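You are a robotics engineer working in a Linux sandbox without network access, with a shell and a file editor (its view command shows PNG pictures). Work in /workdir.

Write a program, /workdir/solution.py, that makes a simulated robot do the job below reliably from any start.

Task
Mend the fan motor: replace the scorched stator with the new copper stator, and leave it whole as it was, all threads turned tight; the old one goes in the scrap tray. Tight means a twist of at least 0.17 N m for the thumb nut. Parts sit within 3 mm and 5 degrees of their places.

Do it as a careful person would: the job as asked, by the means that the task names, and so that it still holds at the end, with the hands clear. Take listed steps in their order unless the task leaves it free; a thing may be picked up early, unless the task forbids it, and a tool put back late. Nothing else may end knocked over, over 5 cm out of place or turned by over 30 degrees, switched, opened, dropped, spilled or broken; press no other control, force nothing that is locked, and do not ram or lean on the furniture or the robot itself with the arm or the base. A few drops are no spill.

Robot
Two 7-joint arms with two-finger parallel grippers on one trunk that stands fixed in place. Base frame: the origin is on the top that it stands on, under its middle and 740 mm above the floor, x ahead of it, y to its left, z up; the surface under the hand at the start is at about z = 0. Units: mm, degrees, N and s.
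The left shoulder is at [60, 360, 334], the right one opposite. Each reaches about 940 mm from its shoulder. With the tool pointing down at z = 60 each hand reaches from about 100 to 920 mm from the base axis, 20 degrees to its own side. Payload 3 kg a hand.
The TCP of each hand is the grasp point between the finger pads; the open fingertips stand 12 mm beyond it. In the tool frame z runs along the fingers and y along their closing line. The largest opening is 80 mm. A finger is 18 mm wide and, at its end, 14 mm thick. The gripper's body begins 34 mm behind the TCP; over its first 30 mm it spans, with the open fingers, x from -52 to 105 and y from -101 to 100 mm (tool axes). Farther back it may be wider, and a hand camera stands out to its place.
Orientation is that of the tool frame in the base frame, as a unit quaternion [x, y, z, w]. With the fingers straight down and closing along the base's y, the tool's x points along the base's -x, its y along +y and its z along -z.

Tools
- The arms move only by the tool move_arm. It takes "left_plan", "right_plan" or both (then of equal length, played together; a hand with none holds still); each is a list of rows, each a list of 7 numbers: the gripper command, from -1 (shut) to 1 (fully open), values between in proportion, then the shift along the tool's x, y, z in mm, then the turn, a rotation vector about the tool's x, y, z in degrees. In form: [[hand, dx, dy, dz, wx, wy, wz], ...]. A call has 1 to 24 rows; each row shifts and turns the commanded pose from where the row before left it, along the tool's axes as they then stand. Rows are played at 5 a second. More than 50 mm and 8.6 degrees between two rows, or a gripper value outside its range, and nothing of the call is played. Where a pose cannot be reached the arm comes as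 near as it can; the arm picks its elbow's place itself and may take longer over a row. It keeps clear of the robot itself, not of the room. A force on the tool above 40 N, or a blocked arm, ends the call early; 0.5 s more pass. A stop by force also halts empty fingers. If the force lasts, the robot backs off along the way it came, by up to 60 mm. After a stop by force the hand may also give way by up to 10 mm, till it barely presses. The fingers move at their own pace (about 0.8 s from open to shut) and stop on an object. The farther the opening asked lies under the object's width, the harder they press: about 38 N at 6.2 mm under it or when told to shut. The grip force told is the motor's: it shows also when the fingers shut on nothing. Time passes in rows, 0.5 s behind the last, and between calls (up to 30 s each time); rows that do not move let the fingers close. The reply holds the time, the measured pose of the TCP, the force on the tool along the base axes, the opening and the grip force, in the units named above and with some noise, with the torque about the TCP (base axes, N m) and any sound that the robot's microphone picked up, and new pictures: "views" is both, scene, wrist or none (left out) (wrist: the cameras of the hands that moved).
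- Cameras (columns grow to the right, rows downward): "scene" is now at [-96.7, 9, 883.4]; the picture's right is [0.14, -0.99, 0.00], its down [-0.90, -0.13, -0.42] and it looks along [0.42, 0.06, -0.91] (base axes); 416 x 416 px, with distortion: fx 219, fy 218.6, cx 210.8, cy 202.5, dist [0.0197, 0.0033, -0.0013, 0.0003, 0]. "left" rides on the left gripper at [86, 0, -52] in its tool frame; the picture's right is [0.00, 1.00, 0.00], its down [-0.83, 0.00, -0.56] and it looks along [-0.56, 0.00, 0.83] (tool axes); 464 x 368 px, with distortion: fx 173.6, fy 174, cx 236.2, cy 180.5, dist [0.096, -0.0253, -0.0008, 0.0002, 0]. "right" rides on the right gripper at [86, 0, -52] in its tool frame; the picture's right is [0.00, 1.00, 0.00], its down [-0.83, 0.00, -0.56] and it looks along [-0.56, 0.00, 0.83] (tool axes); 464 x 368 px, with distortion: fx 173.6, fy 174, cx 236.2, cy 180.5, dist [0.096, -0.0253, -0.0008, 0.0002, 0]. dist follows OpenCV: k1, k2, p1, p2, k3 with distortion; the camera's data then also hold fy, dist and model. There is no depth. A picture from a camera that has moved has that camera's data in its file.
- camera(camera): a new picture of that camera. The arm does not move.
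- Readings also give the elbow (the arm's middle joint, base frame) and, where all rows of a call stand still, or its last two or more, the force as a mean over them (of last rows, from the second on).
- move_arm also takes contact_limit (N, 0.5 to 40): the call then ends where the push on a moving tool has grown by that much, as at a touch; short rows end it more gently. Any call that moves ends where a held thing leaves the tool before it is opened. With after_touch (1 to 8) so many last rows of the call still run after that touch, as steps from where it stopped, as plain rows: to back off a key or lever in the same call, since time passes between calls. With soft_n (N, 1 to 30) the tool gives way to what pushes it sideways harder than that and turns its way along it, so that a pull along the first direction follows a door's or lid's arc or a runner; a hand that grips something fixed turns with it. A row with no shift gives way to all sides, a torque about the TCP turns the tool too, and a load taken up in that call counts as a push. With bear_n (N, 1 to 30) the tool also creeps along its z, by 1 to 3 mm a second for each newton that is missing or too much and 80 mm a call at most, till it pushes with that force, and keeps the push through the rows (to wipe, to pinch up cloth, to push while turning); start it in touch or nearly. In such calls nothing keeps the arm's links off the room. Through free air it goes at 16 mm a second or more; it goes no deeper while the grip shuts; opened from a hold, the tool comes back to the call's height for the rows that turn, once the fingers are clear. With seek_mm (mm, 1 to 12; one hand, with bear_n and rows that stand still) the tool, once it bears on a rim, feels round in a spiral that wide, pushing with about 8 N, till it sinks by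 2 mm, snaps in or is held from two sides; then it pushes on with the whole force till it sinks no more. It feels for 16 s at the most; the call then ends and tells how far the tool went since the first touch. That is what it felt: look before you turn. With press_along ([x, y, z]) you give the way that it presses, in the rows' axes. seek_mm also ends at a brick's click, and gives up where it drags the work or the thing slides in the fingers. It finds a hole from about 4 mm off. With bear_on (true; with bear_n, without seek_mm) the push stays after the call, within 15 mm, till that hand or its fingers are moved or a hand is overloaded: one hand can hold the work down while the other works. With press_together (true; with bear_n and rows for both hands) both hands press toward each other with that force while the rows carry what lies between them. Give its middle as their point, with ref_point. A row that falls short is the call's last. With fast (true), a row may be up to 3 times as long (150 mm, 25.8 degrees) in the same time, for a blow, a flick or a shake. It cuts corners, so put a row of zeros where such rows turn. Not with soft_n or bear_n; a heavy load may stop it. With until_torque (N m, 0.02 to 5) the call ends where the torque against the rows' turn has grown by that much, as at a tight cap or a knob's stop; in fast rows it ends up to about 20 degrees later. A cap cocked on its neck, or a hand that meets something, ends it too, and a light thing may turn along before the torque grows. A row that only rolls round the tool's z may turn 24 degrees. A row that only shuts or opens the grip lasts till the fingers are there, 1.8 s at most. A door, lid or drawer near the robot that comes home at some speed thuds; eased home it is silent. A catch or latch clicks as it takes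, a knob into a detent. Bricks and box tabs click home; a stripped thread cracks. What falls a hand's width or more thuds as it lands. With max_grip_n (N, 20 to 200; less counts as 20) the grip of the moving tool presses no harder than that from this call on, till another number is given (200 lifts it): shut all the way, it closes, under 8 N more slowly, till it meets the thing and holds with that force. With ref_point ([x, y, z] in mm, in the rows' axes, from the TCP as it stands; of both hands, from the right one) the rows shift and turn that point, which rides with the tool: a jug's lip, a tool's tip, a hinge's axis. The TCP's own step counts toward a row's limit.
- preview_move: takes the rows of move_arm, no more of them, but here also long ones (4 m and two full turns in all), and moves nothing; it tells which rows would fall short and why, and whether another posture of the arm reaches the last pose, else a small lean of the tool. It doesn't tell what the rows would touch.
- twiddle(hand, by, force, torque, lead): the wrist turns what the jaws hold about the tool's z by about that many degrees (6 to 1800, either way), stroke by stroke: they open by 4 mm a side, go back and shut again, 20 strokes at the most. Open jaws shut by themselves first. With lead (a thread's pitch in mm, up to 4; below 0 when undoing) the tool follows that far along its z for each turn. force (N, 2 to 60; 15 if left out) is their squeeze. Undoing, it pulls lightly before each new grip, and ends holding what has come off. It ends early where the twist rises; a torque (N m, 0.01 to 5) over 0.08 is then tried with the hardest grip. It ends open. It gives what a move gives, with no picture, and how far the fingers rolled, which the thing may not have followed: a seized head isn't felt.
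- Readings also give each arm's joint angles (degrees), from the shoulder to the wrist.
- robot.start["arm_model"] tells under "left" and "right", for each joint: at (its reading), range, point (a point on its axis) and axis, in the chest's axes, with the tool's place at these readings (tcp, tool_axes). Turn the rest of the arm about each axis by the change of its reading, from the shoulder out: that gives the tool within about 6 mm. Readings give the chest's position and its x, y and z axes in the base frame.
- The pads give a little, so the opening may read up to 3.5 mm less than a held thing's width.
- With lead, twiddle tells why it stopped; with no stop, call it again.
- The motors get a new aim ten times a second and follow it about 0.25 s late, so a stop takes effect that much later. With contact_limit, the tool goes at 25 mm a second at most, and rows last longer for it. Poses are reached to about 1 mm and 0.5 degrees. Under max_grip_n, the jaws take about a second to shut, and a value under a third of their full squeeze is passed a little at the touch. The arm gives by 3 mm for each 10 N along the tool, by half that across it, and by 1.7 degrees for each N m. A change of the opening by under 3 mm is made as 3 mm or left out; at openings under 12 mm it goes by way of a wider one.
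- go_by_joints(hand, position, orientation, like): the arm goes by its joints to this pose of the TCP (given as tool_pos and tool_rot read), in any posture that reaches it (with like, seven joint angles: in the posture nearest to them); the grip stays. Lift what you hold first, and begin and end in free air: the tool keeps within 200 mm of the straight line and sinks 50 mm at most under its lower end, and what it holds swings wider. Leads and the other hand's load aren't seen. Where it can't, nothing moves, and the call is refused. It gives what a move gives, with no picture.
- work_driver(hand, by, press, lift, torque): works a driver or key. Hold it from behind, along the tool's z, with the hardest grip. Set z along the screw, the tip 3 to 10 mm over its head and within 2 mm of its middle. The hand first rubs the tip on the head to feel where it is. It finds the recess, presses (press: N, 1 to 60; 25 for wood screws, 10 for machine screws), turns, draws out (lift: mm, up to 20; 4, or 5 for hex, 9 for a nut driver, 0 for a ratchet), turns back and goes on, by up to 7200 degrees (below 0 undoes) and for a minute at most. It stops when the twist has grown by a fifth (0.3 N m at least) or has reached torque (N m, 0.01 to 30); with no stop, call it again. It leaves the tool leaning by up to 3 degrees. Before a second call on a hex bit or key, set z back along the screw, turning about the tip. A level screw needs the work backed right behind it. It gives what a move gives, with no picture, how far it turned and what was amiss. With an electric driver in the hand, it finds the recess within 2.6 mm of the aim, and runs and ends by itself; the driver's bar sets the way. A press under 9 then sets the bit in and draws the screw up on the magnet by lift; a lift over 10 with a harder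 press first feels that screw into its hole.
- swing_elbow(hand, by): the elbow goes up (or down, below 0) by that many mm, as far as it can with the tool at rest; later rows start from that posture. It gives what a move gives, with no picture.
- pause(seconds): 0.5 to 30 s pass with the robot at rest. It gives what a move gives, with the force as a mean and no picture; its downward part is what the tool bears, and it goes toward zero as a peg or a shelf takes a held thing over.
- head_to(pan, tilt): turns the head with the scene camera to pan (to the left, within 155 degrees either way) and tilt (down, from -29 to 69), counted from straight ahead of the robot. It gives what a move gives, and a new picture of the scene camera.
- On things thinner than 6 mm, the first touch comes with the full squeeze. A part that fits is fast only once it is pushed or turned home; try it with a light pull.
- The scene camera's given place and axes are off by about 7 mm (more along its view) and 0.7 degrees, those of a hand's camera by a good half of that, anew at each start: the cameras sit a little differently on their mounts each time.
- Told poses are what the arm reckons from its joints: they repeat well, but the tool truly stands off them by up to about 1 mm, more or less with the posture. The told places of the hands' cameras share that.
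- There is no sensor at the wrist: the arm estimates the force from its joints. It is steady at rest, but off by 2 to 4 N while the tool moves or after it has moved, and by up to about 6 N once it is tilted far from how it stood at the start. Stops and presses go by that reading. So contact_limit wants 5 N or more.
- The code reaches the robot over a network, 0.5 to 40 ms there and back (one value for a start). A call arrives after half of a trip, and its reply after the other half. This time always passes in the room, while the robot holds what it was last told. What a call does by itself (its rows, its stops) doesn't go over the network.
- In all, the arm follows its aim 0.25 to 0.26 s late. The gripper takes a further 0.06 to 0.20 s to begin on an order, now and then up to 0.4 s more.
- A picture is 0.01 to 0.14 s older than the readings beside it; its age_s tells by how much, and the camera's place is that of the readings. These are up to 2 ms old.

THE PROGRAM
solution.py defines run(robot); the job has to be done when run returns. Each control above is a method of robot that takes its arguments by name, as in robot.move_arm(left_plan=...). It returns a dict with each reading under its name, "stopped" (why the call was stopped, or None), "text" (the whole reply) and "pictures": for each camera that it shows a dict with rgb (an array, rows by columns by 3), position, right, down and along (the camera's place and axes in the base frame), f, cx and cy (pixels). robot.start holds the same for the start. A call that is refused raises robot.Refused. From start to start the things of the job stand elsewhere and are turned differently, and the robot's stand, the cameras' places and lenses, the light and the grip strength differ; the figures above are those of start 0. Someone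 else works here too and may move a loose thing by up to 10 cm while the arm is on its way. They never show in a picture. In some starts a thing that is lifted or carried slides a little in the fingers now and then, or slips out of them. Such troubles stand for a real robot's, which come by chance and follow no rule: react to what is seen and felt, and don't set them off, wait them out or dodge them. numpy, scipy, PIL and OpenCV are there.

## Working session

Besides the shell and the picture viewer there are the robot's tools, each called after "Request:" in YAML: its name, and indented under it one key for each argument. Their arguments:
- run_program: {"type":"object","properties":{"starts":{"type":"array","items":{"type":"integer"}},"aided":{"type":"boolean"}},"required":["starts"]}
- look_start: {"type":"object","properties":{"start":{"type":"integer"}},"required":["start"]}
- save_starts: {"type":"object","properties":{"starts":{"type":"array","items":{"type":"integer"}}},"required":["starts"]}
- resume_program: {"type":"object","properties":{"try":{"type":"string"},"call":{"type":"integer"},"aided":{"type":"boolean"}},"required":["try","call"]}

Start 0 reads:
time_s: 0.0
left_tool_pos: [542.2, 426.8, 282.0]
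left_tool_rot: [0.001, 1.0, 0.0, 0.0]
left_contact_force: [0.0, 0.0, 0.0]
left_wrist_torque: [0.0, 0.0, 0.0]
left_opening: 80.0
left_grip_force: 0.0
left_joint angles: [-7.8, -6.9, -0.1, 134.4, 0.0, 52.5, -7.9]
left_elbow: [104.0, 365.9, 658.0]
right_tool_pos: [543.8, -20.1, 332.7]
right_tool_rot: [0.0, 1.0, 0.001, 0.001]
right_contact_force: [0.0, 0.0, 0.0]
right_wrist_torque: [0.0, 0.0, 0.0]
right_opening: 80.0
right_grip_force: 0.1
right_joint angles: [30.4, 7.4, 4.9, 109.1, -0.7, 63.4, 35.7]
right_elbow: [162.0, -292.0, 636.9]
chest position: [-0.0, 0.1, 334.0]
chest axes: [[1.0, 0.0, 0.0], [0.0, 1.0, 0.0], [0.0, 0.0, 1.0]]
head pan, tilt: [8.1, 65.1]
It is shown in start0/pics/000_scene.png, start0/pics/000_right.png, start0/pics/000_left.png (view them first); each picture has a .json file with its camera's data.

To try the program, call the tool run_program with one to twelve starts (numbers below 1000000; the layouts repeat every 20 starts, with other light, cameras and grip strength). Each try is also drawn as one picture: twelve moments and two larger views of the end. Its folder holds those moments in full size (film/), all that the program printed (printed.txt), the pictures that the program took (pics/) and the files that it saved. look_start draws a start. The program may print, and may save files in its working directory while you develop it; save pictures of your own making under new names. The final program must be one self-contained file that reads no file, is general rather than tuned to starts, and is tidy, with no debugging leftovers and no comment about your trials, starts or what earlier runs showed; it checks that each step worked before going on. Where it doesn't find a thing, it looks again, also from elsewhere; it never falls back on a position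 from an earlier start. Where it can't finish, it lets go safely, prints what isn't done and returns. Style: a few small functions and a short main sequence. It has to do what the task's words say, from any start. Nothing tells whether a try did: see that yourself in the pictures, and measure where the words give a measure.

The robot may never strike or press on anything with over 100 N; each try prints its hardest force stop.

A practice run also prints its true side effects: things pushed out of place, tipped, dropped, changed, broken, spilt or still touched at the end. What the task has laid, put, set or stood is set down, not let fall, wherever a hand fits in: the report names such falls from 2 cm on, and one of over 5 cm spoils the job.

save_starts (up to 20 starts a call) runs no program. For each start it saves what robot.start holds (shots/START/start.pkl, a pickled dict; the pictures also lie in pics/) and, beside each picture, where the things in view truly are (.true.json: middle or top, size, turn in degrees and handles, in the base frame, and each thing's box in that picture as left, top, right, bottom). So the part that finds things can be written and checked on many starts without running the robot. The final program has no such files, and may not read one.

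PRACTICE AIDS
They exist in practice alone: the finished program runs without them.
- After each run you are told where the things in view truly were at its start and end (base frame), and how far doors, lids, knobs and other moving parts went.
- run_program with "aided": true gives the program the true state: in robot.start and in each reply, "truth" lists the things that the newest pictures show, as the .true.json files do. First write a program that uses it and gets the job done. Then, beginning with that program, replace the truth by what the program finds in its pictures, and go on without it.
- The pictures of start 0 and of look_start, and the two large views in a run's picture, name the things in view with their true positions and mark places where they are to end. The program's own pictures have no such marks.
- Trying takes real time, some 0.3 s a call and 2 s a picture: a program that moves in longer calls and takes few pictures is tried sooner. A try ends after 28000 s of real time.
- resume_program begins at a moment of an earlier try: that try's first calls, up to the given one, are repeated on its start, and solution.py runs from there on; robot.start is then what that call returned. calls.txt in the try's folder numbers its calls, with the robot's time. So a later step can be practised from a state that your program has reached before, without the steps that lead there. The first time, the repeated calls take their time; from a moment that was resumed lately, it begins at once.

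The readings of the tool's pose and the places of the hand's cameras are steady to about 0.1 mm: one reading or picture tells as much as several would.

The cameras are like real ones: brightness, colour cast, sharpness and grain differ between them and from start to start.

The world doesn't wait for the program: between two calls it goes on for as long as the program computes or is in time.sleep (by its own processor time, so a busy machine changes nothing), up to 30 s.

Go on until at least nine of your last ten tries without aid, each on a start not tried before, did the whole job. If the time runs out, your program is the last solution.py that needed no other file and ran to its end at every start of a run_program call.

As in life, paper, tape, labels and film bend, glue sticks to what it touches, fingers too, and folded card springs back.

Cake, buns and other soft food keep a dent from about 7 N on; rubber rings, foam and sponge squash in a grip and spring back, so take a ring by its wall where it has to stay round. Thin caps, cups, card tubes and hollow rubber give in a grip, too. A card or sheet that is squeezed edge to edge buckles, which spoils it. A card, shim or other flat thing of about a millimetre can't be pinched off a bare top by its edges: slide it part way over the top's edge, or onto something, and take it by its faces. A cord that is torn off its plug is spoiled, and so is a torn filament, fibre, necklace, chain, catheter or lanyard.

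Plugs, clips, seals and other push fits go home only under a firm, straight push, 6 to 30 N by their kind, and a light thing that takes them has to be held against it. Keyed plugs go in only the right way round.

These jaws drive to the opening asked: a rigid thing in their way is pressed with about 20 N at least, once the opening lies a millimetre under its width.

```bash
cd /workdir; ls -laR . | head -50; for f in start0/pics/*.json; do echo $f; cat $f; echo; done; nproc; python3 -V; python3 -c "import cv2, scipy, numpy; print(cv2.__version__, scipy.__version__, numpy.__version__)"
```

```text
.:
total 16
drwxr-xr-x  4 agent agent 4096 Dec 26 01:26 .
drwxr-xr-x 22 root  root  4096 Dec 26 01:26 ..
drwxr-xr-x  2 agent agent 4096 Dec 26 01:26 pics
drwxr-xr-x  3 agent agent 4096 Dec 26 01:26 start0

./pics:
total 8
drwxr-xr-x 2 agent agent 4096 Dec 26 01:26 .
drwxr-xr-x 4 agent agent 4096 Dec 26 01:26 ..

./start0:
total 12
drwxr-xr-x 3 agent agent 4096 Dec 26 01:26 .
drwxr-xr-x 4 agent agent 4096 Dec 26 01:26 ..
drwxr-xr-x 2 agent agent 4096 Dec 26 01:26 pics

./start0/pics:
total 660
drwxr-xr-x 2 agent agent   4096 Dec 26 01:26 .
drwxr-xr-x 3 agent agent   4096 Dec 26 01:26 ..
-rw-r--r-- 1 agent agent    272 Jan  1  1970 000_left.json
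-rw-r--r-- 1 agent agent 212067 Jan  1  1970 000_left.png
-rw-r--r-- 1 agent agent    270 Jan  1  1970 000_right.json
-rw-r--r-- 1 agent agent 213680 Jan  1  1970 000_right.png
-rw-r--r-- 1 agent agent    269 Jan  1  1970 000_scene.json
-rw-r--r-- 1 agent agent 223760 Jan  1  1970 000_scene.png
start0/pics/000_left.json
{"position": [455.4, 427.1, 334.6], "right": [0.0005, 1.0, -0.0001], "down": [0.8264, -0.0005, 0.5631], "along": [0.5631, -0.0004, -0.8264], "f": 173.6, "cx": 236.2, "cy": 180.5, "fy": 174.0, "dist": [0.096, -0.0253, -0.0008, 0.0002, 0], "model": "radial", "age_s": 0.051}
start0/pics/000_right.json
{"position": [456.8, -19.7, 384.9], "right": [0.0002, 1.0, 0.0004], "down": [0.8247, -0.0004, 0.5656], "along": [0.5656, 0.0003, -0.8247], "f": 173.6, "cx": 236.2, "cy": 180.5, "fy": 174.0, "dist": [0.096, -0.0253, -0.0008, 0.0002, 0], "model": "radial", "age_s": 0.029}
start0/pics/000_scene.json
{"position": [-96.7, 9.0, 883.4], "right": [0.1412, -0.99, 0.0], "down": [-0.8982, -0.1281, -0.4205], "along": [0.4163, 0.0594, -0.9073], "f": 219.0, "cx": 210.8, "cy": 202.5, "fy": 218.6, "dist": [0.0197, 0.0033, -0.0013, 0.0003, 0], "model": "radial", "age_s": 0.042}
2
Python 3.13.15
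4.12.0 1.16.1 2.3.5
```

View /workdir/start0/pics/000_scene.png

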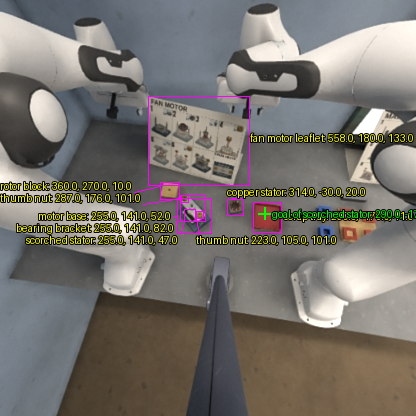

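View /workdir/start0/pics/000_right.png

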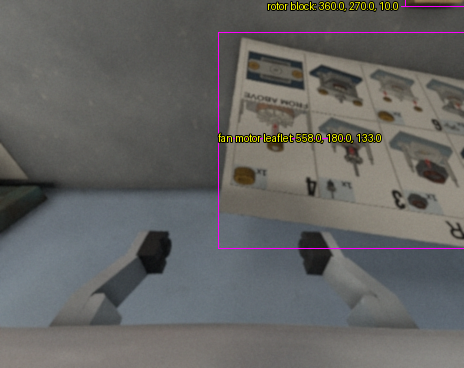

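View /workdir/start0/pics/000_left.png

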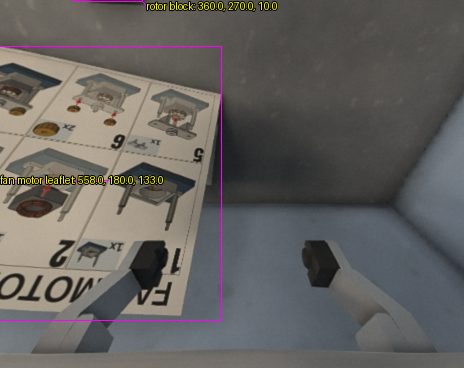

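Request:
save_starts:
  starts: [0,1,2,3,4,5,6,7,8,9,10,11,12,13,14,15,16,17,18,19]

```text
shots/0: start.pkl, pics/000_scene.true.json, pics/000_right.true.json, pics/000_left.true.json
shots/1: start.pkl, pics/000_scene.true.json, pics/000_right.true.json, pics/000_left.true.json
shots/2: start.pkl, pics/000_scene.true.json, pics/000_right.true.json, pics/000_left.true.json
shots/3: start.pkl, pics/000_scene.true.json, pics/000_right.true.json, pics/000_left.true.json
shots/4: start.pkl, pics/000_scene.true.json, pics/000_right.true.json, pics/000_left.true.json
shots/5: start.pkl, pics/000_scene.true.json, pics/000_right.true.json, pics/000_left.true.json
shots/6: start.pkl, pics/000_scene.true.json, pics/000_right.true.json, pics/000_left.true.json
shots/7: start.pkl, pics/000_scene.true.json, pics/000_right.true.json, pics/000_left.true.json
shots/8: start.pkl, pics/000_scene.true.json, pics/000_right.true.json, pics/000_left.true.json
shots/9: start.pkl, pics/000_scene.true.json, pics/000_right.true.json, pics/000_left.true.json
shots/10: start.pkl, pics/000_scene.true.json, pics/000_right.true.json, pics/000_left.true.json
shots/11: start.pkl, pics/000_scene.true.json, pics/000_right.true.json, pics/000_left.true.json
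shots/12: start.pkl, pics/000_scene.true.json, pics/000_right.true.json, pics/000_left.true.json
shots/13: start.pkl, pics/000_scene.true.json, pics/000_right.true.json, pics/000_left.true.json
shots/14: start.pkl, pics/000_scene.true.json, pics/000_right.true.json, pics/000_left.true.json
shots/15: start.pkl, pics/000_scene.true.json, pics/000_right.true.json, pics/000_left.true.json
shots/16: start.pkl, pics/000_scene.true.json, pics/000_right.true.json, pics/000_left.true.json
shots/17: start.pkl, pics/000_scene.true.json, pics/000_right.true.json, pics/000_left.true.json
shots/18: start.pkl, pics/000_scene.true.json, pics/000_right.true.json, pics/000_left.true.json
shots/19: start.pkl, pics/000_scene.true.json, pics/000_right.true.json, pics/000_left.true.json
```

```bash
cd /workdir; ls shots/0 shots/0/pics; cat shots/0/pics/000_scene.true.json; echo; python3 -c "
import pickle
d=pickle.load(open('shots/0/start.pkl','rb'))
for k,v in d.items():
    if k=='pictures':
        for c,p in v.items(): print(c,{a:(b if a!='rgb' else b.shape) for a,b in p.items()})
    else: print(k,':',v)
"
```

```text
shots/0:
pics
start.pkl

shots/0/pics:
000_left.json
000_left.png
000_left.true.json
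000_right.json
000_right.png
000_right.true.json
000_scene.json
000_scene.png
000_scene.true.json
{"time_s": 0.0, "things": [{"name": "motor base", "centre": [255.0, 141.0, 52.0], "size": [124.0, 92.0, 104.0], "yaw": -132.0, "tilt": 0, "foot_top_z": [0.0, 104.0], "box": [177, 198, 211, 233]}, {"name": "copper stator", "centre": [314.0, -30.0, 20.0], "size": [56.0, 56.0, 40.0], "yaw": 19.0, "tilt": 0, "foot_top_z": [0.0, 40.0], "box": [227, 199, 243, 215]}, {"name": "bearing bracket", "centre": [255.0, 141.0, 82.0], "size": [120.0, 40.0, 49.0], "yaw": -132.0, "tilt": 0, "foot_top_z": [58.0, 107.0], "box": [180, 195, 205, 221]}, {"name": "thumb nut", "centre": [287.0, 176.0, 101.0], "size": [24.0, 24.0, 14.0], "yaw": -132.0, "tilt": 0, "foot_top_z": [94.0, 108.0], "box": [181, 195, 188, 202]}, {"name": "thumb nut", "centre": [223.0, 105.0, 101.0], "size": [24.0, 24.0, 14.0], "yaw": -132.0, "tilt": 0, "foot_top_z": [94.0, 108.0], "box": [196, 211, 203, 218]}, {"name": "scorched stator", "centre": [255.0, 141.0, 47.0], "size": [56.0, 56.0, 40.0], "yaw": -132.0, "tilt": 0, "foot_top_z": [27.0, 67.0], "box": [184, 209, 195, 221]}, {"name": "scrap", "top": [290.0, -170.0, 4.0], "size": [109.0, 109.0], "yaw": -90.0}, {"name": "fan motor leaflet", "centre": [558.0, 180.0, 133.0], "size": [420.0, 193.0, 265.0], "yaw": -100.0, "tilt": 0, "foot_top_z": [0.0, 265.0], "box": [148, 96, 249, 185]}, {"name": "rotor block", "centre": [360.0, 270.0, 10.0], "size": [70.0, 70.0, 20.0], "yaw": -90.0, "tilt": 0, "foot_top_z": [0.0, 20.0], "box": [160, 182, 179, 199]}, {"name": "scrap tray", "centre": [290.0, -170.0, 11.0], "size": [115.0, 115.0, 22.0], "yaw": -90.0, "tilt": 0, "foot_top_z": [0.0, 22.0], "box": [253, 202, 281, 232]}]}
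stopped : None
text : time_s: 0.0
left_tool_pos: [542.2, 426.8, 282.0]
left_tool_rot: [0.001, 1.0, 0.0, 0.0]
left_contact_force: [0.0, 0.0, 0.0]
left_wrist_torque: [0.0, 0.0, 0.0]
left_opening: 80.0
left_grip_force: 0.0
left_joint angles: [-7.8, -6.9, -0.1, 134.4, 0.0, 52.5, -7.9]
left_elbow: [104.0, 365.9, 658.0]
right_tool_pos: [543.8, -20.1, 332.7]
right_tool_rot: [0.0, 1.0, 0.001, 0.001]
right_contact_force: [0.0, 0.0, 0.0]
right_wrist_torque: [0.0, 0.0, 0.0]
right_opening: 80.0
right_grip_force: 0.1
right_joint angles: [30.4, 7.4, 4.9, 109.1, -0.7, 63.4, 35.7]
right_elbow: [162.0, -292.0, 636.9]
chest position: [-0.0, 0.1, 334.0]
chest axes: [[1.0, 0.0, 0.0], [0.0, 1.0, 0.0], [0.0, 0.0, 1.0]]
head pan, tilt: [8.1, 65.1]
time_s : 0.0
left_tool_pos : [542.2, 426.8, 282.0]
left_tool_rot : [0.001, 1.0, 0.0, 0.0]
left_contact_force : [0.0, 0.0, 0.0]
left_wrist_torque : [0.0, 0.0, 0.0]
left_opening : 80.0
left_grip_force : 0.0
left_joint angles : [-7.8, -6.9, -0.1, 134.4, 0.0, 52.5, -7.9]
left_elbow : [104.0, 365.9, 658.0]
right_tool_pos : [543.8, -20.1, 332.7]
right_tool_rot : [0.0, 1.0, 0.001, 0.001]
right_contact_force : [0.0, 0.0, 0.0]
right_wrist_torque : [0.0, 0.0, 0.0]
right_opening : 80.0
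right_grip_force : 0.1
right_joint angles : [30.4, 7.4, 4.9, 109.1, -0.7, 63.4, 35.7]
right_elbow : [162.0, -292.0, 636.9]
chest position : [-0.0, 0.1, 334.0]
chest axes : [[1.0, 0.0, 0.0], [0.0, 1.0, 0.0], [0.0, 0.0, 1.0]]
head pan, tilt : [8.1, 65.1]
scene {'position': array([-96.7,   9. , 883.4]), 'right': array([ 0.1412, -0.99  ,  0.    ]), 'down': array([-0.8982, -0.1281, -0.4205]), 'along': array([ 0.4163,  0.0594, -0.9073]), 'f': 219.0, 'cx': 210.8, 'cy': 202.5, 'fy': 218.6, 'dist': array([ 0.0197,  0.0033, -0.0013,  0.0003,  0.    ]), 'model': 'radial', 'age_s': 0.042, 'rgb': (416, 416, 3)}
right {'position': array([456.8, -19.7, 384.9]), 'right': array([2.e-04, 1.e+00, 4.e-04]), 'down': array([ 8.247e-01, -4.000e-04,  5.656e-01]), 'along': array([ 5.656e-01,  3.000e-04, -8.247e-01]), 'f': 173.6, 'cx': 236.2, 'cy': 180.5, 'fy': 174.0, 'dist': array([ 0.096 , -0.0253, -0.0008,  0.0002,  0.    ]), 'model': 'radial', 'age_s': 0.029, 'rgb': (368, 464, 3)}
left {'position': array([455.4, 427.1, 334.6]), 'right': array([ 5.e-04,  1.e+00, -1.e-04]), 'down': array([ 8.264e-01, -5.000e-04,  5.631e-01]), 'along': array([ 5.631e-01, -4.000e-04, -8.264e-01]), 'f': 173.6, 'cx': 236.2, 'cy': 180.5, 'fy': 174.0, 'dist': array([ 0.096 , -0.0253, -0.0008,  0.0002,  0.    ]), 'model': 'radial', 'age_s': 0.051, 'rgb': (368, 464, 3)}
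arm_model : {'left': {'at': [-7.78, -6.87, -0.11, 134.4, -0.03, 52.48, -7.93], 'range': [[-164.0, 164.0], [-99.0, 99.0], [-164.0, 164.0], [6.0, 174.0], [-164.0, 164.0], [-33.0, 179.0], [-209.0, 119.0]], 'point': [[60.0, 360.0, 0.0], [60.0, 360.0, 0.0], [22.6, 354.9, 313.8], [103.7, 366.1, 323.6], [455.1, 414.8, 155.1], [455.1, 414.8, 155.1], [542.2, 426.9, 48.1]], 'axis': [[0.0, 0.0, -1.0], [-0.1354, 0.9908, 0.0], [0.1184, 0.0162, -0.9928], [-0.1373, 0.9905, -0.0002], [-0.7855, -0.1087, 0.6093], [-0.137, 0.9906, 0.0002], [0.0003, -0.0002, 1.0]], 'slides': [False, False, False, False, False, False, False], 'tcp': [542.2, 426.9, -51.9], 'tool_axes': [[-1.0, 0.001, 0.0003], [0.001, 1.0, 0.0002], [-0.0003, 0.0002, -1.0]]}, 'right': {'at': [30.42, 7.4, 4.9, 109.1, -0.74, 63.38, 35.65], 'range': [[-164.0, 164.0], [-99.0, 99.0], [-164.0, 164.0], [6.0, 174.0], [-164.0, 164.0], [-33.0, 179.0], [-209.0, 119.0]], 'point': [[60.0, -360.0, 0.0], [60.0, -360.0, 0.0], [95.1, -339.4, 313.4], [161.8, -292.0, 302.8], [471.9, -71.4, 205.5], [471.9, -71.4, 205.5], [543.7, -20.1, 98.7]], 'axis': [[0.0, 0.0, 1.0], [-0.5063, 0.8624, 0.0], [0.1111, 0.0652, 0.9917], [-0.5775, 0.8163, 0.011], [0.7279, 0.521, -0.4457], [-0.5823, 0.813, -0.0006], [0.0025, 0.001, -1.0]], 'slides': [False, False, False, False, False, False, False], 'tcp': [543.9, -19.9, -1.3], 'tool_axes': [[-1.0, 0.0008, -0.0025], [0.0008, 1.0, 0.001], [0.0025, 0.001, -1.0]]}}
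```

```bash
cd /workdir; python3 -c "
import pickle, numpy as np
from PIL import Image
ims=[]
for s in range(20):
    d=pickle.load(open(f'shots/{s}/start.pkl','rb'))
    ims.append(d['pictures']['scene']['rgb'])
    print(s,d['left_tool_pos'],d['right_tool_pos'],d['pictures']['scene']['position'],d.get('head pan, tilt'), d['chest position'])
for k in range(2):
    rows=[np.hstack(ims[k*10+r*4:min(k*10+10,k*10+r*4+4)]+([np.zeros_like(ims[0])]*2 if r==2 else [])) for r in range(3)]
    Image.fromarray(np.vstack(rows)).save(f'pics/all{k}.png')
"
```

```text
0 [542.2, 426.8, 282.0] [543.8, -20.1, 332.7] [-96.7   9.  883.4] [8.1, 65.1] [-0.0, 0.1, 334.0]
1 [555.0, 71.3, 317.2] [441.9, -364.7, 299.7] [-102.2  -19.4  881.1] [-18.6, 67.3] [-0.1, -0.1, 334.0]
2 [535.4, 168.1, 301.8] [582.9, -372.8, 287.8] [-96.7 -12.1 883.8] [-10.8, 64.8] [-0.1, 0.3, 334.0]
3 [545.4, 206.4, 297.9] [578.2, -264.1, 366.7] [-93.4  -7.5 886.1] [-6.5, 62.8] [-0.1, 0.1, 334.0]
4 [485.1, 279.6, 265.3] [532.2, -173.6, 266.9] [-92.4 -16.1 888.2] [-13.4, 61.0] [0.1, 0.1, 334.1]
5 [623.7, 284.7, 300.8] [592.1, -166.4, 318.8] [-92.2  -2.1 886.7] [-1.8, 62.3] [0.1, -0.1, 334.0]
6 [532.8, 310.9, 338.4] [563.7, -73.0, 367.2] [-93.7   3.1 885.5] [2.7, 63.3] [0.0, 0.0, 333.9]
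7 [471.0, 479.4, 298.4] [611.4, 39.7, 303.4] [-102.3  -11.6  879.6] [-11.2, 68.8] [0.1, -0.1, 334.1]
8 [416.9, 362.0, 369.6] [515.5, -144.0, 356.6] [-98.3  -1.5 881.7] [-1.3, 66.8] [-0.1, -0.1, 334.0]
9 [556.4, 147.0, 267.1] [493.2, -345.6, 353.0] [-94.2 -13.9 886.2] [-11.9, 62.7] [-0.0, 0.0, 334.1]
10 [575.7, 379.5, 361.6] [618.3, -170.4, 265.3] [-101.8    6.1  879.4] [5.9, 69.0] [0.0, 0.0, 333.9]
11 [465.4, 512.8, 372.3] [531.0, -3.5, 293.9] [-95.    5.  884.5] [4.5, 64.2] [0.1, 0.0, 334.1]
12 [577.4, 261.9, 287.7] [524.9, -282.7, 316.3] [-97.1   9.7 883.2] [8.8, 65.4] [-0.0, 0.0, 333.9]
13 [542.6, 425.5, 271.9] [554.7, -75.8, 348.4] [-103.    10.4  879. ] [10.4, 69.3] [0.1, -0.1, 333.9]
14 [417.4, 424.2, 347.4] [539.0, 3.0, 269.3] [-103.7   -9.1  878.3] [-9.1, 70.1] [0.1, -0.0, 334.1]
15 [491.5, 438.2, 353.9] [591.5, -29.0, 344.9] [-9.750e+01 -8.000e-01  8.823e+02] [-0.8, 66.2] [0.0, 0.1, 334.1]
16 [471.1, 223.4, 368.0] [487.6, -178.5, 314.7] [-97.7   8.6 882.6] [7.9, 65.9] [-0.0, 0.1, 334.0]
17 [554.2, 244.8, 369.0] [617.1, -308.7, 285.2] [-98.9 -21.7 884.1] [-19.5, 64.5] [0.1, 0.2, 334.0]
18 [416.3, 408.2, 372.5] [585.3, -7.7, 357.8] [-102.6   13.2  879.5] [13.0, 68.8] [0.0, 0.0, 334.0]
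19 [366.4, 426.4, 263.2] [581.8, 75.7, 323.3] [-105.9   13.1  877.4] [13.5, 71.0] [0.1, 0.1, 333.9]
```

View /workdir/pics/all0.png

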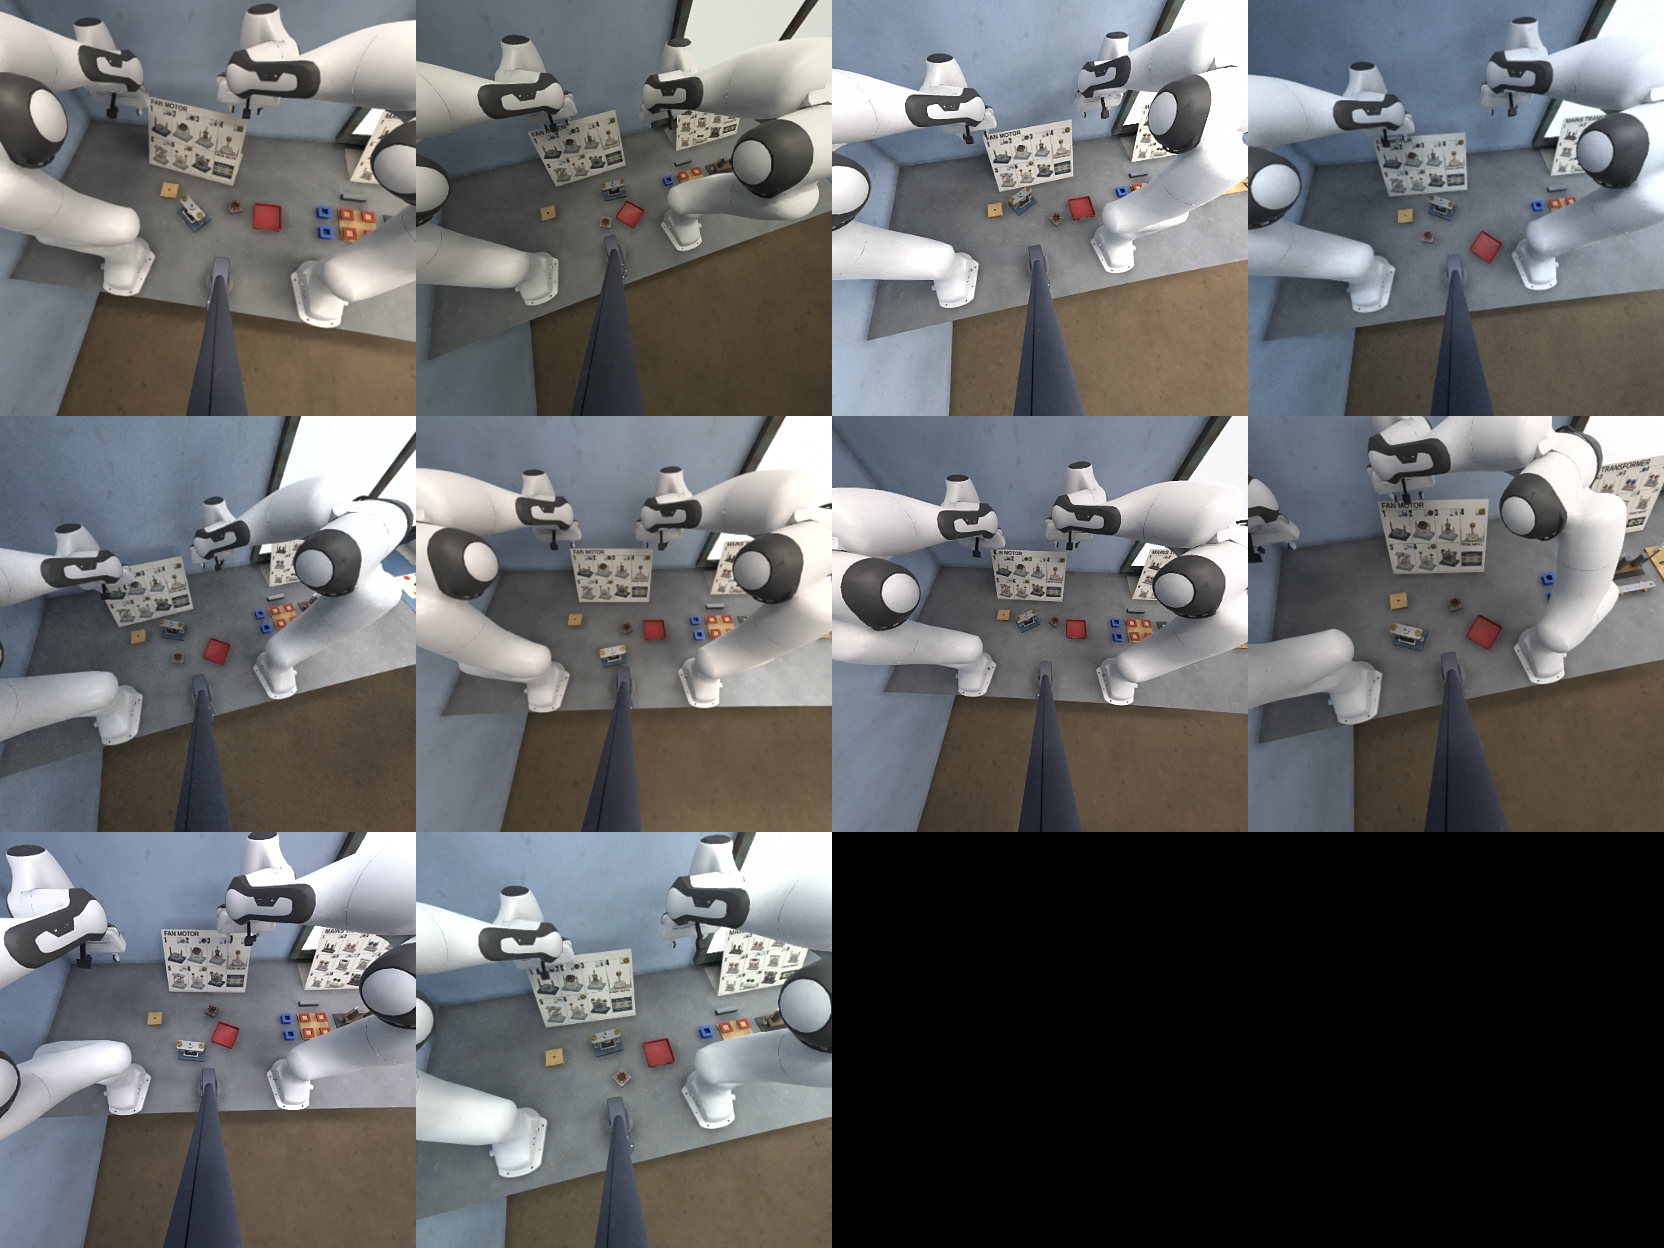

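```bash
cd /workdir; python3 -c "
import json
for s in range(20):
    d=json.load(open(f'shots/{s}/pics/000_scene.true.json'))
    print(s)
    for t in d['things']:
        if t['name'] in('scrap','thumb nut'): continue
        print('   ',t['name'],t.get('centre',t.get('top')),t['size'],t['yaw'])
" > truth.txt; python3 -c "
import json
for s in range(20):
    d=json.load(open(f'/workdir/shots/{s}/pics/000_scene.true.json'))
    print(s,' | '.join('%s %s %d'%(t['name'].replace(' ','')[:9],','.join(str(int(v)) for v in t['centre'][:2]),t['yaw']) for t in d['things'] if t['name'] not in('scrap','thumb nut')))
print(set((t['name'],tuple(t['size']),t.get('centre',[0,0,0])[2]) for s in range(20) for t in json.load(open(f'/workdir/shots/{s}/pics/000_scene.true.json'))['things']))
"
```

```text
0 motorbase 255,141 -132 | coppersta 314,-30 19 | bearingbr 255,141 -132 | scorcheds 255,141 -132 | fanmotorl 558,180 -100 | rotorbloc 360,270 -90 | scraptray 290,-170 -90
1 motorbase 325,-93 -94 | coppersta 164,-1 153 | rotor 325,-93 -94 | bearingbr 325,-93 -94 | scorcheds 325,-93 -94 | fanmotorl 562,2 -88 | primaryco 290,-405 -90 | ironyoke 380,-540 -90 | fibrespac 292,-498 -90 | fibrespac 292,-582 -90 | spacerboa 250,-540 -90 | rotorbloc 310,270 -90
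2 motorbase 329,26 -60 | coppersta 203,-127 124 | bearingbr 329,26 -60 | scorcheds 329,26 -60 | fanmotorl 526,-65 -87 | rotorbloc 310,170 -90 | primaryco 290,-505 -90 | ironyoke 380,-640 -90
3 motorbase 328,31 -117 | coppersta 190,109 -106 | bearingbr 328,31 -117 | scorcheds 328,31 -117 | fanmotorl 534,99 -91 | rotorbloc 310,220 -90
4 motorbase 350,82 -113 | coppersta 195,81 -16 | bearingbr 350,82 -113 | scorcheds 350,82 -113 | fanmotorl 556,171 -87 | rotorbloc 360,270 -90 | primaryco 340,-405 -90 | scraptray 187,-114 146 | primaryco 250,-405 -90 | fibrespac 342,-498 -90
5 motorbase 150,51 -80 | coppersta 298,-19 18 | bearingbr 150,51 -80 | scorcheds 150,51 -80 | fanmotorl 579,51 -91 | rotorbloc 360,270 -90 | scraptray 290,-170 -90
6 motorbase 321,120 -59 | coppersta 328,-43 142 | bearingbr 321,120 -59 | scorcheds 321,120 -59 | fanmotorl 579,121 -90 | rotorbloc 360,270 -90
7 motorbase 188,139 -115 | coppersta 295,-67 -169 | bearingbr 188,139 -115 | scorcheds 188,139 -115 | fanmotorl 570,-41 -99 | rotorbloc 360,170 -90
8 motorbase 180,77 -97 | coppersta 393,-25 146 | bearingbr 180,77 -97 | scorcheds 180,77 -97 | fanmotorl 623,-6 -93 | rotorbloc 360,270 -90 | scraptray 261,-87 -23
9 motorbase 326,-10 -86 | coppersta 160,-42 -56 | rotor 326,-10 -86 | bearingbr 326,-10 -86 | scorcheds 326,-10 -86 | fanmotorl 558,38 -93 | rotorbloc 310,220 -90 | primaryco 290,-455 -90 | ironyoke 380,-590 -90 | fibrespac 292,-548 -90 | scraptray 240,-220 -90
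10 motorbase 166,67 -113 | coppersta 324,26 -29 | bearingbr 166,67 -113 | scorcheds 166,67 -113 | fanmotorl 542,160 -100 | scraptray 290,-170 -90 | rotorbloc 360,270 -90 | primaryco 340,-405 -90
11 motorbase 310,105 -103 | coppersta 184,-38 23 | bearingbr 310,105 -103 | scorcheds 310,105 -103 | fanmotorl 529,166 -93 | rotorbloc 310,320 -90
12 motorbase 357,27 -81 | coppersta 137,230 -144 | rotor 357,27 -81 | bearingbr 357,27 -81 | scorcheds 357,27 -81 | fanmotorl 614,145 -92 | rotorbloc 360,270 -90 | primaryco 340,-405 -90 | scraptray 290,-170 -90 | fibrespac 342,-498 -90 | ironyoke 430,-540 -90 | primaryco 250,-405 -90
13 motorbase 247,115 -148 | coppersta 142,-125 -147 | bearingbr 247,115 -148 | scorcheds 247,115 -148 | fanmotorl 570,83 -78 | rotorbloc 360,270 -90 | scraptray 296,-106 174
14 motorbase 154,110 -64 | coppersta 295,-182 55 | bearingbr 154,110 -64 | scorcheds 154,110 -64 | fanmotorl 554,96 -89 | rotorbloc 360,170 -90
15 motorbase 200,91 -140 | coppersta 416,62 101 | bearingbr 200,91 -140 | scorcheds 200,91 -140 | fanmotorl 582,53 -95
16 motorbase 372,55 -39 | coppersta 136,179 169 | rotor 372,55 -39 | bearingbr 372,55 -39 | scorcheds 372,55 -39 | fanmotorl 602,175 -85 | rotorbloc 360,270 -90 | primaryco 340,-405 -90 | primaryco 250,-405 -90
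17 motorbase 317,25 -149 | coppersta 161,-116 -32 | bearingbr 317,25 -149 | scorcheds 317,25 -149 | fanmotorl 588,162 -97 | primaryco 340,-405 -90 | ironyoke 430,-540 -90 | rotorbloc 360,270 -90 | fibrespac 342,-498 -90
18 motorbase 229,136 -65 | coppersta 417,77 -39 | rotor 229,136 -65 | bearingbr 229,136 -65 | scorcheds 229,136 -65 | rotorbloc 360,370 -90 | fanmotorl 603,250 -95
19 motorbase 47,167 -19 | coppersta 144,1 -136 | bearingbr 47,167 -19 | scorcheds 47,167 -19 | fanmotorl 502,158 -88 | rotorbloc 310,320 -90
{('primary coil', (50.0, 50.0, 28.0), 14.0), ('scorched stator', (56.0, 56.0, 40.0), 47.0), ('bearing bracket', (120.0, 40.0, 49.0), 82.0), ('fibre spacer', (50.0, 50.0, 6.0), 20.0), ('iron yoke', (100.0, 24.0, 24.0), 12.0), ('spacer board', (144.0, 144.0, 17.0), 9.0), ('rotor block', (70.0, 70.0, 20.0), 10.0), ('copper stator', (56.0, 56.0, 40.0), 20.0), ('thumb nut', (24.0, 24.0, 14.0), 101.0), ('motor base', (124.0, 92.0, 104.0), 52.0), ('scrap tray', (115.0, 115.0, 22.0), 11.0), ('scrap', (109.0, 109.0), 0), ('rotor', (44.0, 44.0, 106.0), 71.0), ('fan motor leaflet', (420.0, 193.0, 265.0), 133.0)}
```

```bash
cd /workdir; mkdir -p dev; cat > dev/lib0.py <<'EOF'
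import numpy as np, pickle
from scipy.spatial.transform import Rotation as Rot

def down(yaw=0.0, pitch=0.0):
    """tool down; yaw about base z; pitch>0 swings fingers toward the side the camera looks"""
    return Rot.from_euler('z', yaw, degrees=True) * Rot.from_quat([0, 1, 0, 0]) * Rot.from_euler('y', -pitch, degrees=True)

class Arm:
    def __init__(s, robot, side):
        s.r, s.side = robot, side
        s.last = robot.start
        s.p = np.array(s.last[side + '_tool_pos'], float)
        s.R = Rot.from_quat(s.last[side + '_tool_rot'])
        s.g = 1.0
    def sync(s, rep):
        s.last = rep
        s.p = np.array(rep[s.side + '_tool_pos'], float)
        s.R = Rot.from_quat(rep[s.side + '_tool_rot'])
    def rows(s, p, R, step=45.0, turn=8.0):
        p = np.array(p, float)
        rv = (s.R.inv() * R).as_rotvec(degrees=True)
        n = max(1, int(np.ceil(max(np.linalg.norm(p - s.p) / step, np.linalg.norm(rv) / turn))))
        out, cur = [], s.R
        for i in range(n):
            out.append([s.g, *cur.inv().apply((p - s.p) / n), *(rv / n)])
            cur = cur * Rot.from_rotvec(rv / n, degrees=True)
        return [[float(v) for v in r] for r in out]
    def go(s, p=None, R=None, step=45.0, turn=8.0, **kw):
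        p = s.p if p is None else p
        R = s.R if R is None else R
        rows = s.rows(p, R, step, turn)
        for i in range(0, len(rows), 24):
            k = dict(kw)
            if i + 24 < len(rows): k.pop('views', None)
            rep = s.r.move_arm(**{s.side + '_plan': rows[i:i + 24]}, **k)
            s.sync(rep)
            if rep['stopped']:
                print('STOP', rep['stopped']); break
        return rep
    def grip(s, mm, **kw):
        s.g = float(np.clip(mm / 40.0 - 1, -1, 1))
        rep = s.r.move_arm(**{s.side + '_plan': [[s.g, 0, 0, 0, 0, 0, 0]]}, **kw)
        s.sync(rep)
        return rep
    def cam_to(s, target, dist, yaw, pitch, **kw):
        R = down(yaw, pitch)
        c = np.array(target, float) - dist * R.apply([-0.56, 0, 0.83])
        return s.go(c - R.apply([86, 0, -52]), R, views='wrist', **kw)
EOF
cat > dev/e1.py <<'EOF'
def run(robot):
    L = Arm(robot, 'left'); Rr = Arm(robot, 'right')
    Rr.go([400, -300, 340])
    L.go([420, 400, 330])
    L.go([400, 280, 300])
    for y in (290, 180, 70):
        rep = L.cam_to([558 + (y - 180) * 0.17, y, 140], 190, -10, 15)
        print(L.p, rep['left_joint angles'])
    L.go([330, 141, 280], down(0))
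    for yaw, pitch, dist in ((0, 0, 190), (-42, 0, 170), (-42, -34, 190), (48, 0, 170), (90, 0, 170), (-90, 0, 170)):
        rep = L.cam_to([255, 141, 70], dist, yaw, pitch)
        print(L.p, rep['left_joint angles'])
    print(rep['text'])
    L.go([300, 141, 280], down(0))
    rep = L.cam_to([314, -30, 20], 150, 0, 0)
    rep = L.cam_to([314, -30, 20], 170, 0, -34)
    L.go([300, 141, 280], down(0))
    rep = L.cam_to([360, 270, 20], 150, 0, -10)
EOF
cat dev/lib0.py dev/e1.py > solution.py
```

```text
(no output)
```

Request:
run_program:
  starts: [0]
  aided: true

```text
start 0: the program ran to its end; ended at 34 s after 18 calls; force stops 0; side effects: none; picture: runs/002_start0/film.png
truly, at the start (base frame, mm): motor base middle [255.0, 141.0, 52.0], turned -132.0 degrees; copper stator middle [314.0, -30.0, 20.0], turned 19.0 degrees; bearing bracket middle [255.0, 141.0, 82.0], turned -132.0 degrees; thumb nut middle [287.0, 176.0, 101.0], turned -132.0 degrees; thumb nut middle [223.0, 105.0, 101.0], turned -132.0 degrees; scorched stator middle [255.0, 141.0, 47.0], turned -132.0 degrees; scrap top [290.0, -170.0, 4.0], turned -90.0 degrees; fan motor leaflet middle [558.0, 180.0, 133.0], turned -100.0 degrees; rotor block middle [360.0, 270.0, 10.0], turned -90.0 degrees; scrap tray middle [290.0, -170.0, 11.0], turned -90.0 degrees
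truly, at the end (base frame, mm): motor base middle [255.0, 141.0, 52.0], turned -132.0 degrees; copper stator middle [314.0, -30.0, 20.0], turned 19.0 degrees; bearing bracket middle [255.0, 141.0, 82.0], turned -132.0 degrees; thumb nut middle [287.0, 176.0, 101.0], turned -132.0 degrees; thumb nut middle [223.0, 105.0, 101.0], turned -132.0 degrees; scorched stator middle [255.0, 141.0, 47.0], turned -132.0 degrees; scrap top [290.0, -170.0, 4.0], turned -90.0 degrees; rotor block middle [360.0, 270.0, 10.0], turned -90.0 degrees; fan motor leaflet middle [558.0, 180.0, 133.0], turned -100.0 degrees; primary coil middle [340.0, -405.0, 14.0], turned -90.0 degrees; primary coil middle [250.0, -405.0, 14.0], turned -90.0 degrees; scrap tray middle [290.0, -170.0, 11.0], turned -90.0 degrees; fibre spacer middle [342.0, -498.0, 20.0], turned -90.0 degrees; fibre spacer middle [258.0, -498.0, 20.0], turned -90.0 degrees; iron yoke middle [430.0, -540.0, 12.0], turned -90.0 degrees; spacer board middle [300.0, -540.0, 9.0], turned -90.0 degrees
[531.5 297.6 236.7] [-0.6, -9.3, 8.4, 149.8, 4.8, 24.9, -6.0]
[511.1 188.2 237.1] [3.0, -8.7, 18.6, 148.8, -0.9, 24.5, 12.5]
[492.6  77.2 237.9] [6.2, -2.9, 27.6, 141.5, -9.8, 27.6, 32.2]
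[234.7 141.2 176. ] [15.6, -41.7, 48.0, 173.7, 43.3, 46.5, 22.1]
[247.4 146.7 159.4] [11.9, -36.1, 50.0, 173.7, 44.5, 40.7, -22.9]
[287.  113.1 169.4] [-18.4, 0.1, 64.7, 143.5, 2.2, 70.4, 3.1]
[248.5 134.  159.2] [-0.4, -45.2, 66.0, 170.3, 58.3, 49.5, 59.7]
[254.9 131.6 159.2] [-6.0, -49.7, 70.8, 168.4, 62.5, 54.3, 97.0]
[254.5 150.9 158.4] [12.9, -33.8, 46.5, 173.8, 40.8, 38.4, -70.3]
time_s: 24.0
left_tool_pos: [254.5, 150.9, 158.4]
left_tool_rot: [0.709, 0.705, -0.001, 0.0]
left_contact_force: [-1.2, -1.5, 1.0]
left_wrist_torque: [0.12, -0.28, 0.02]
left_opening: 80.0
left_grip_force: 0.1
left_joint angles: [12.9, -33.8, 46.5, 173.8, 40.8, 38.4, -70.3]
left_elbow: [-79.0, 329.9, 627.9]
right_tool_pos: [399.9, -299.7, 340.4]
right_tool_rot: [0.0, 1.0, 0.001, 0.001]
right_contact_force: [-0.7, 0.6, -0.9]
right_wrist_torque: [0.07, -0.15, -0.05]
right_opening: 80.0
right_grip_force: 0.1
right_joint angles: [19.2, -37.7, -8.4, 152.4, -5.6, 65.0, 15.0]
right_elbow: [-57.1, -413.8, 633.9]
left joints allow a turn about the tool's z of: [140.0, -210.0]
chest position: [-0.0, 0.1, 334.0]
chest axes: [[1.0, 0.0, 0.0], [0.0, 1.0, 0.0], [0.0, 0.0, 1.0]]
head pan, tilt: [8.1, 65.1]
```

```bash
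cd /workdir; ls runs/002_start0 runs/002_start0/pics; cat runs/002_start0/calls.txt | cut -c1-150; cat > dev/mont.py <<'EOF'
import sys, numpy as np, cv2
# mont.py out scale cols rot180 [crop x0,y0,x1,y1] files
out, sc, cols, rot = sys.argv[1], float(sys.argv[2]), int(sys.argv[3]), int(sys.argv[4])
fs = sys.argv[5:]
crop = None
if ',' in fs[0]:
    crop = [int(v) for v in fs[0].split(',')]; fs = fs[1:]
ims = []
for f in fs:
    im = cv2.imread(f)
    if crop: im = im[crop[1]:crop[3], crop[0]:crop[2]]
    if rot: im = im[::-1, ::-1]
    im = cv2.resize(im, None, fx=sc, fy=sc, interpolation=cv2.INTER_CUBIC)
    cv2.putText(im, f.split('/')[-1][:-4], (3, 12), 0, 0.4, (0, 255, 255), 1)
    ims.append(im)
h = max(i.shape[0] for i in ims); w = max(i.shape[1] for i in ims)
ims = [np.pad(i, ((0, h - i.shape[0]), (0, w - i.shape[1]), (0, 0))) for i in ims]
while len(ims) % cols: ims.append(np.zeros_like(ims[0]))
cv2.imwrite(out, np.vstack([np.hstack(ims[i:i + cols]) for i in range(0, len(ims), cols)]))
EOF
```

```text
runs/002_start0:
calls.txt
film
film.png
pics
printed.txt
solution.py

runs/002_start0/pics:
000_left.json
000_left.png
000_right.json
000_right.png
000_scene.json
000_scene.png
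004_left.json
004_left.png
006_left.json
006_left.png
007_left.json
007_left.png
009_left.json
009_left.png
011_left.json
011_left.png
012_left.json
012_left.png
013_left.json
013_left.png
015_left.json
015_left.png
016_left.json
016_left.png
019_left.json
019_left.png
020_left.json
020_left.png
023_left.json
023_left.png
1 2.3 s move_arm
2 3.4 s move_arm
3 4.5 s move_arm
4 5.8 s move_arm
5 7.0 s move_arm
6 8.1 s move_arm
7 9.4 s move_arm
8 10.9 s move_arm
9 12.7 s move_arm
10 14.2 s move_arm
11 17.1 s move_arm
12 18.9 s move_arm
13 24.0 s move_arm
14 26.9 s move_arm
15 28.6 s move_arm
16 30.2 s move_arm
17 32.1 s move_arm
18 34.2 s move_arm
```

```bash
cd /workdir; P=runs/002_start0/pics; python3 dev/mont.py pics/m.png 2 2 1 $P/004_left.png $P/006_left.png $P/007_left.png
```

```text
(no output)
```

View /workdir/pics/m.png

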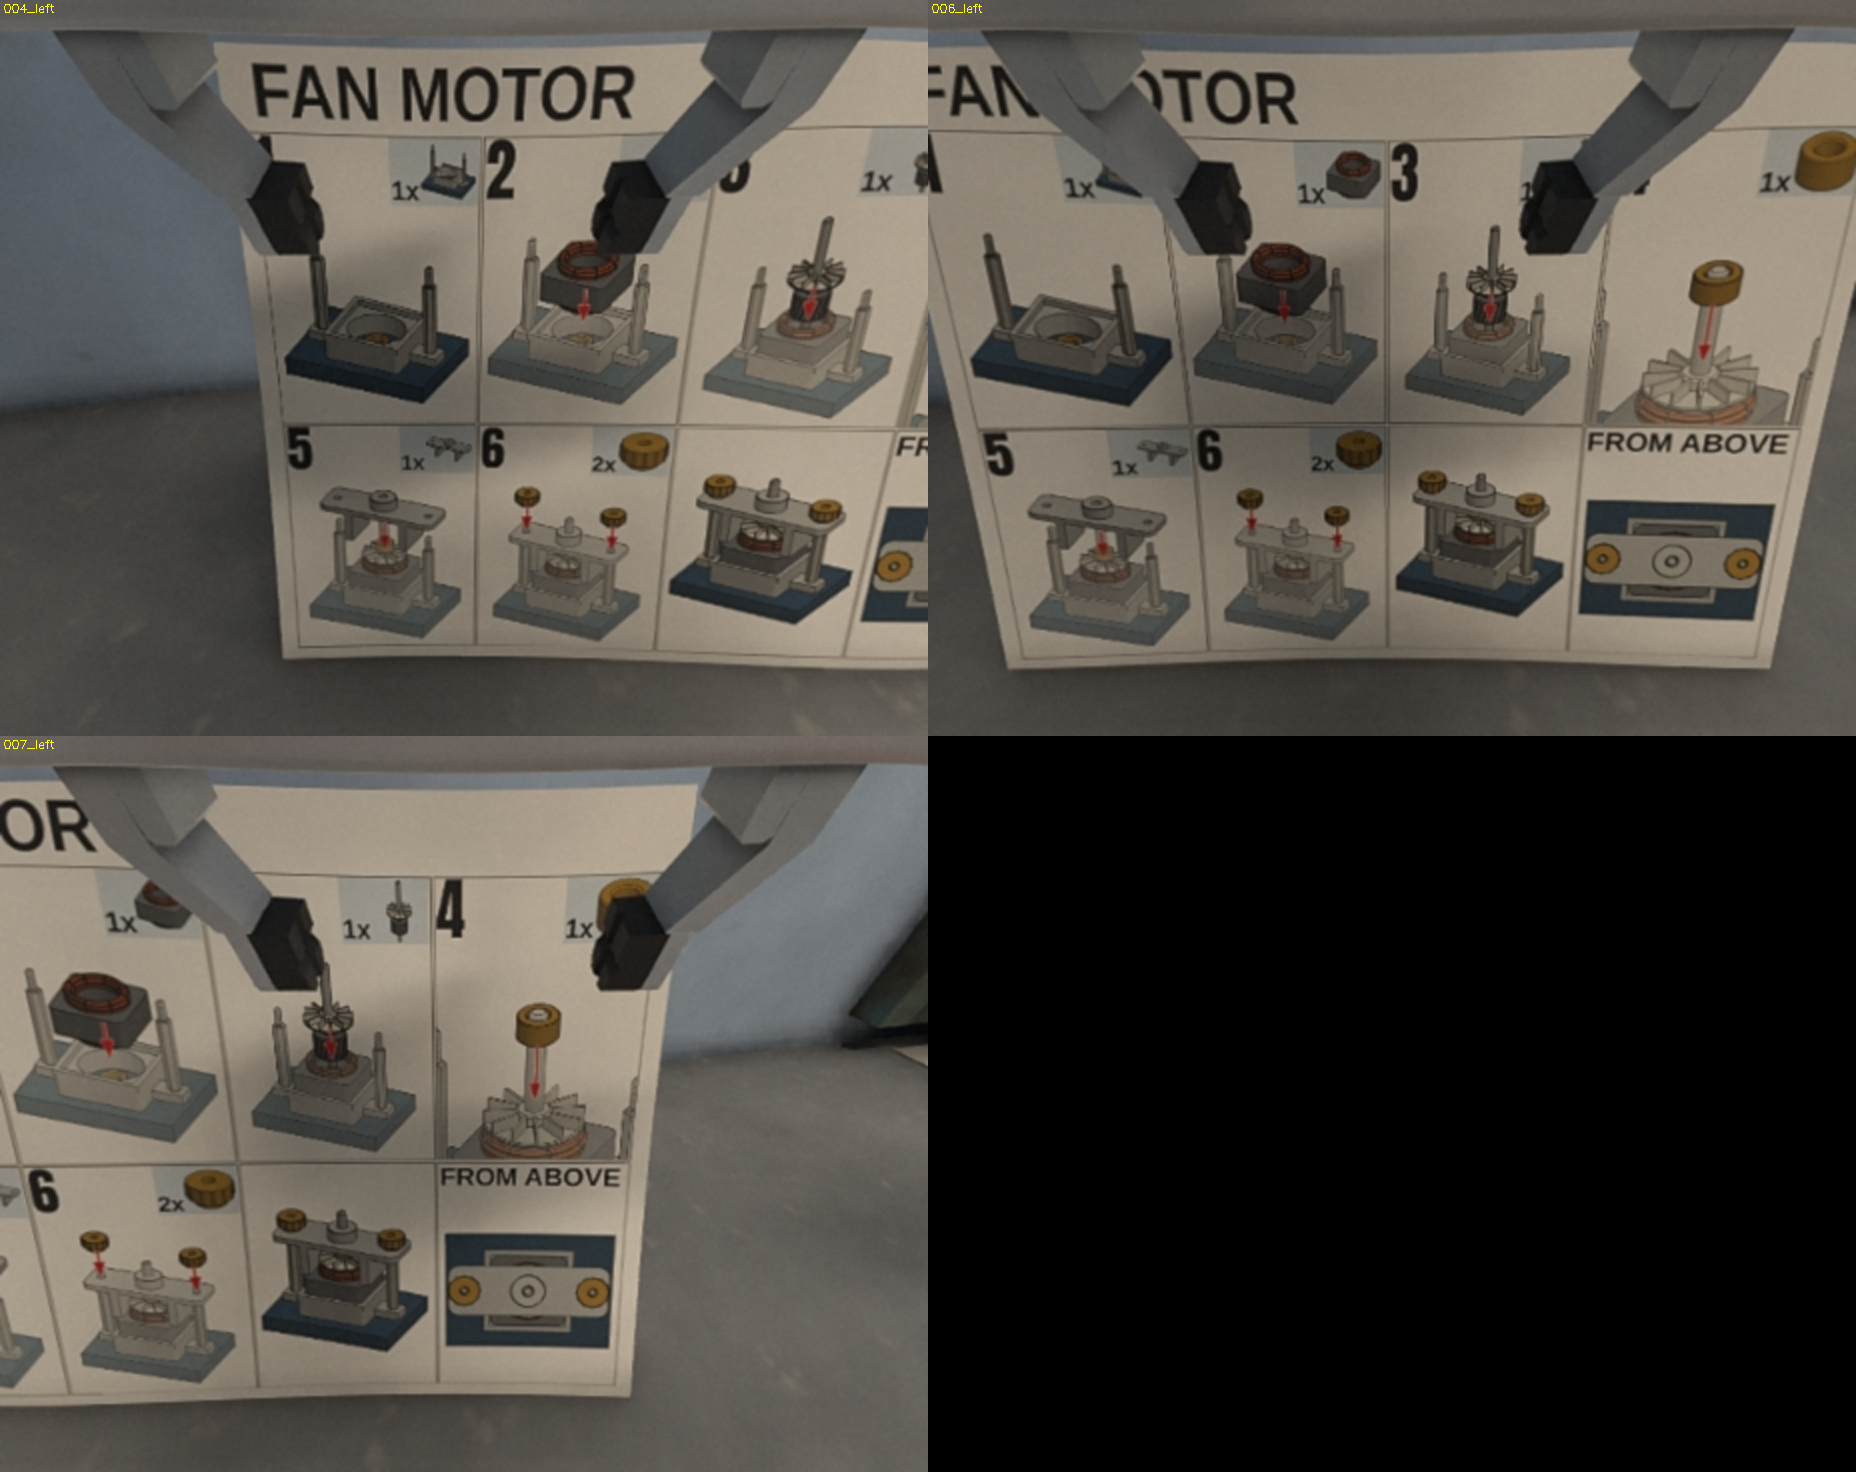

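```bash
cd /workdir; P=runs/002_start0/pics; python3 dev/mont.py pics/m.png 2.6 3 1 126,80,346,270 $P/009_left.png $P/011_left.png $P/012_left.png $P/013_left.png $P/015_left.png $P/016_left.png $P/019_left.png $P/020_left.png $P/023_left.png
```

```text
(no output)
```

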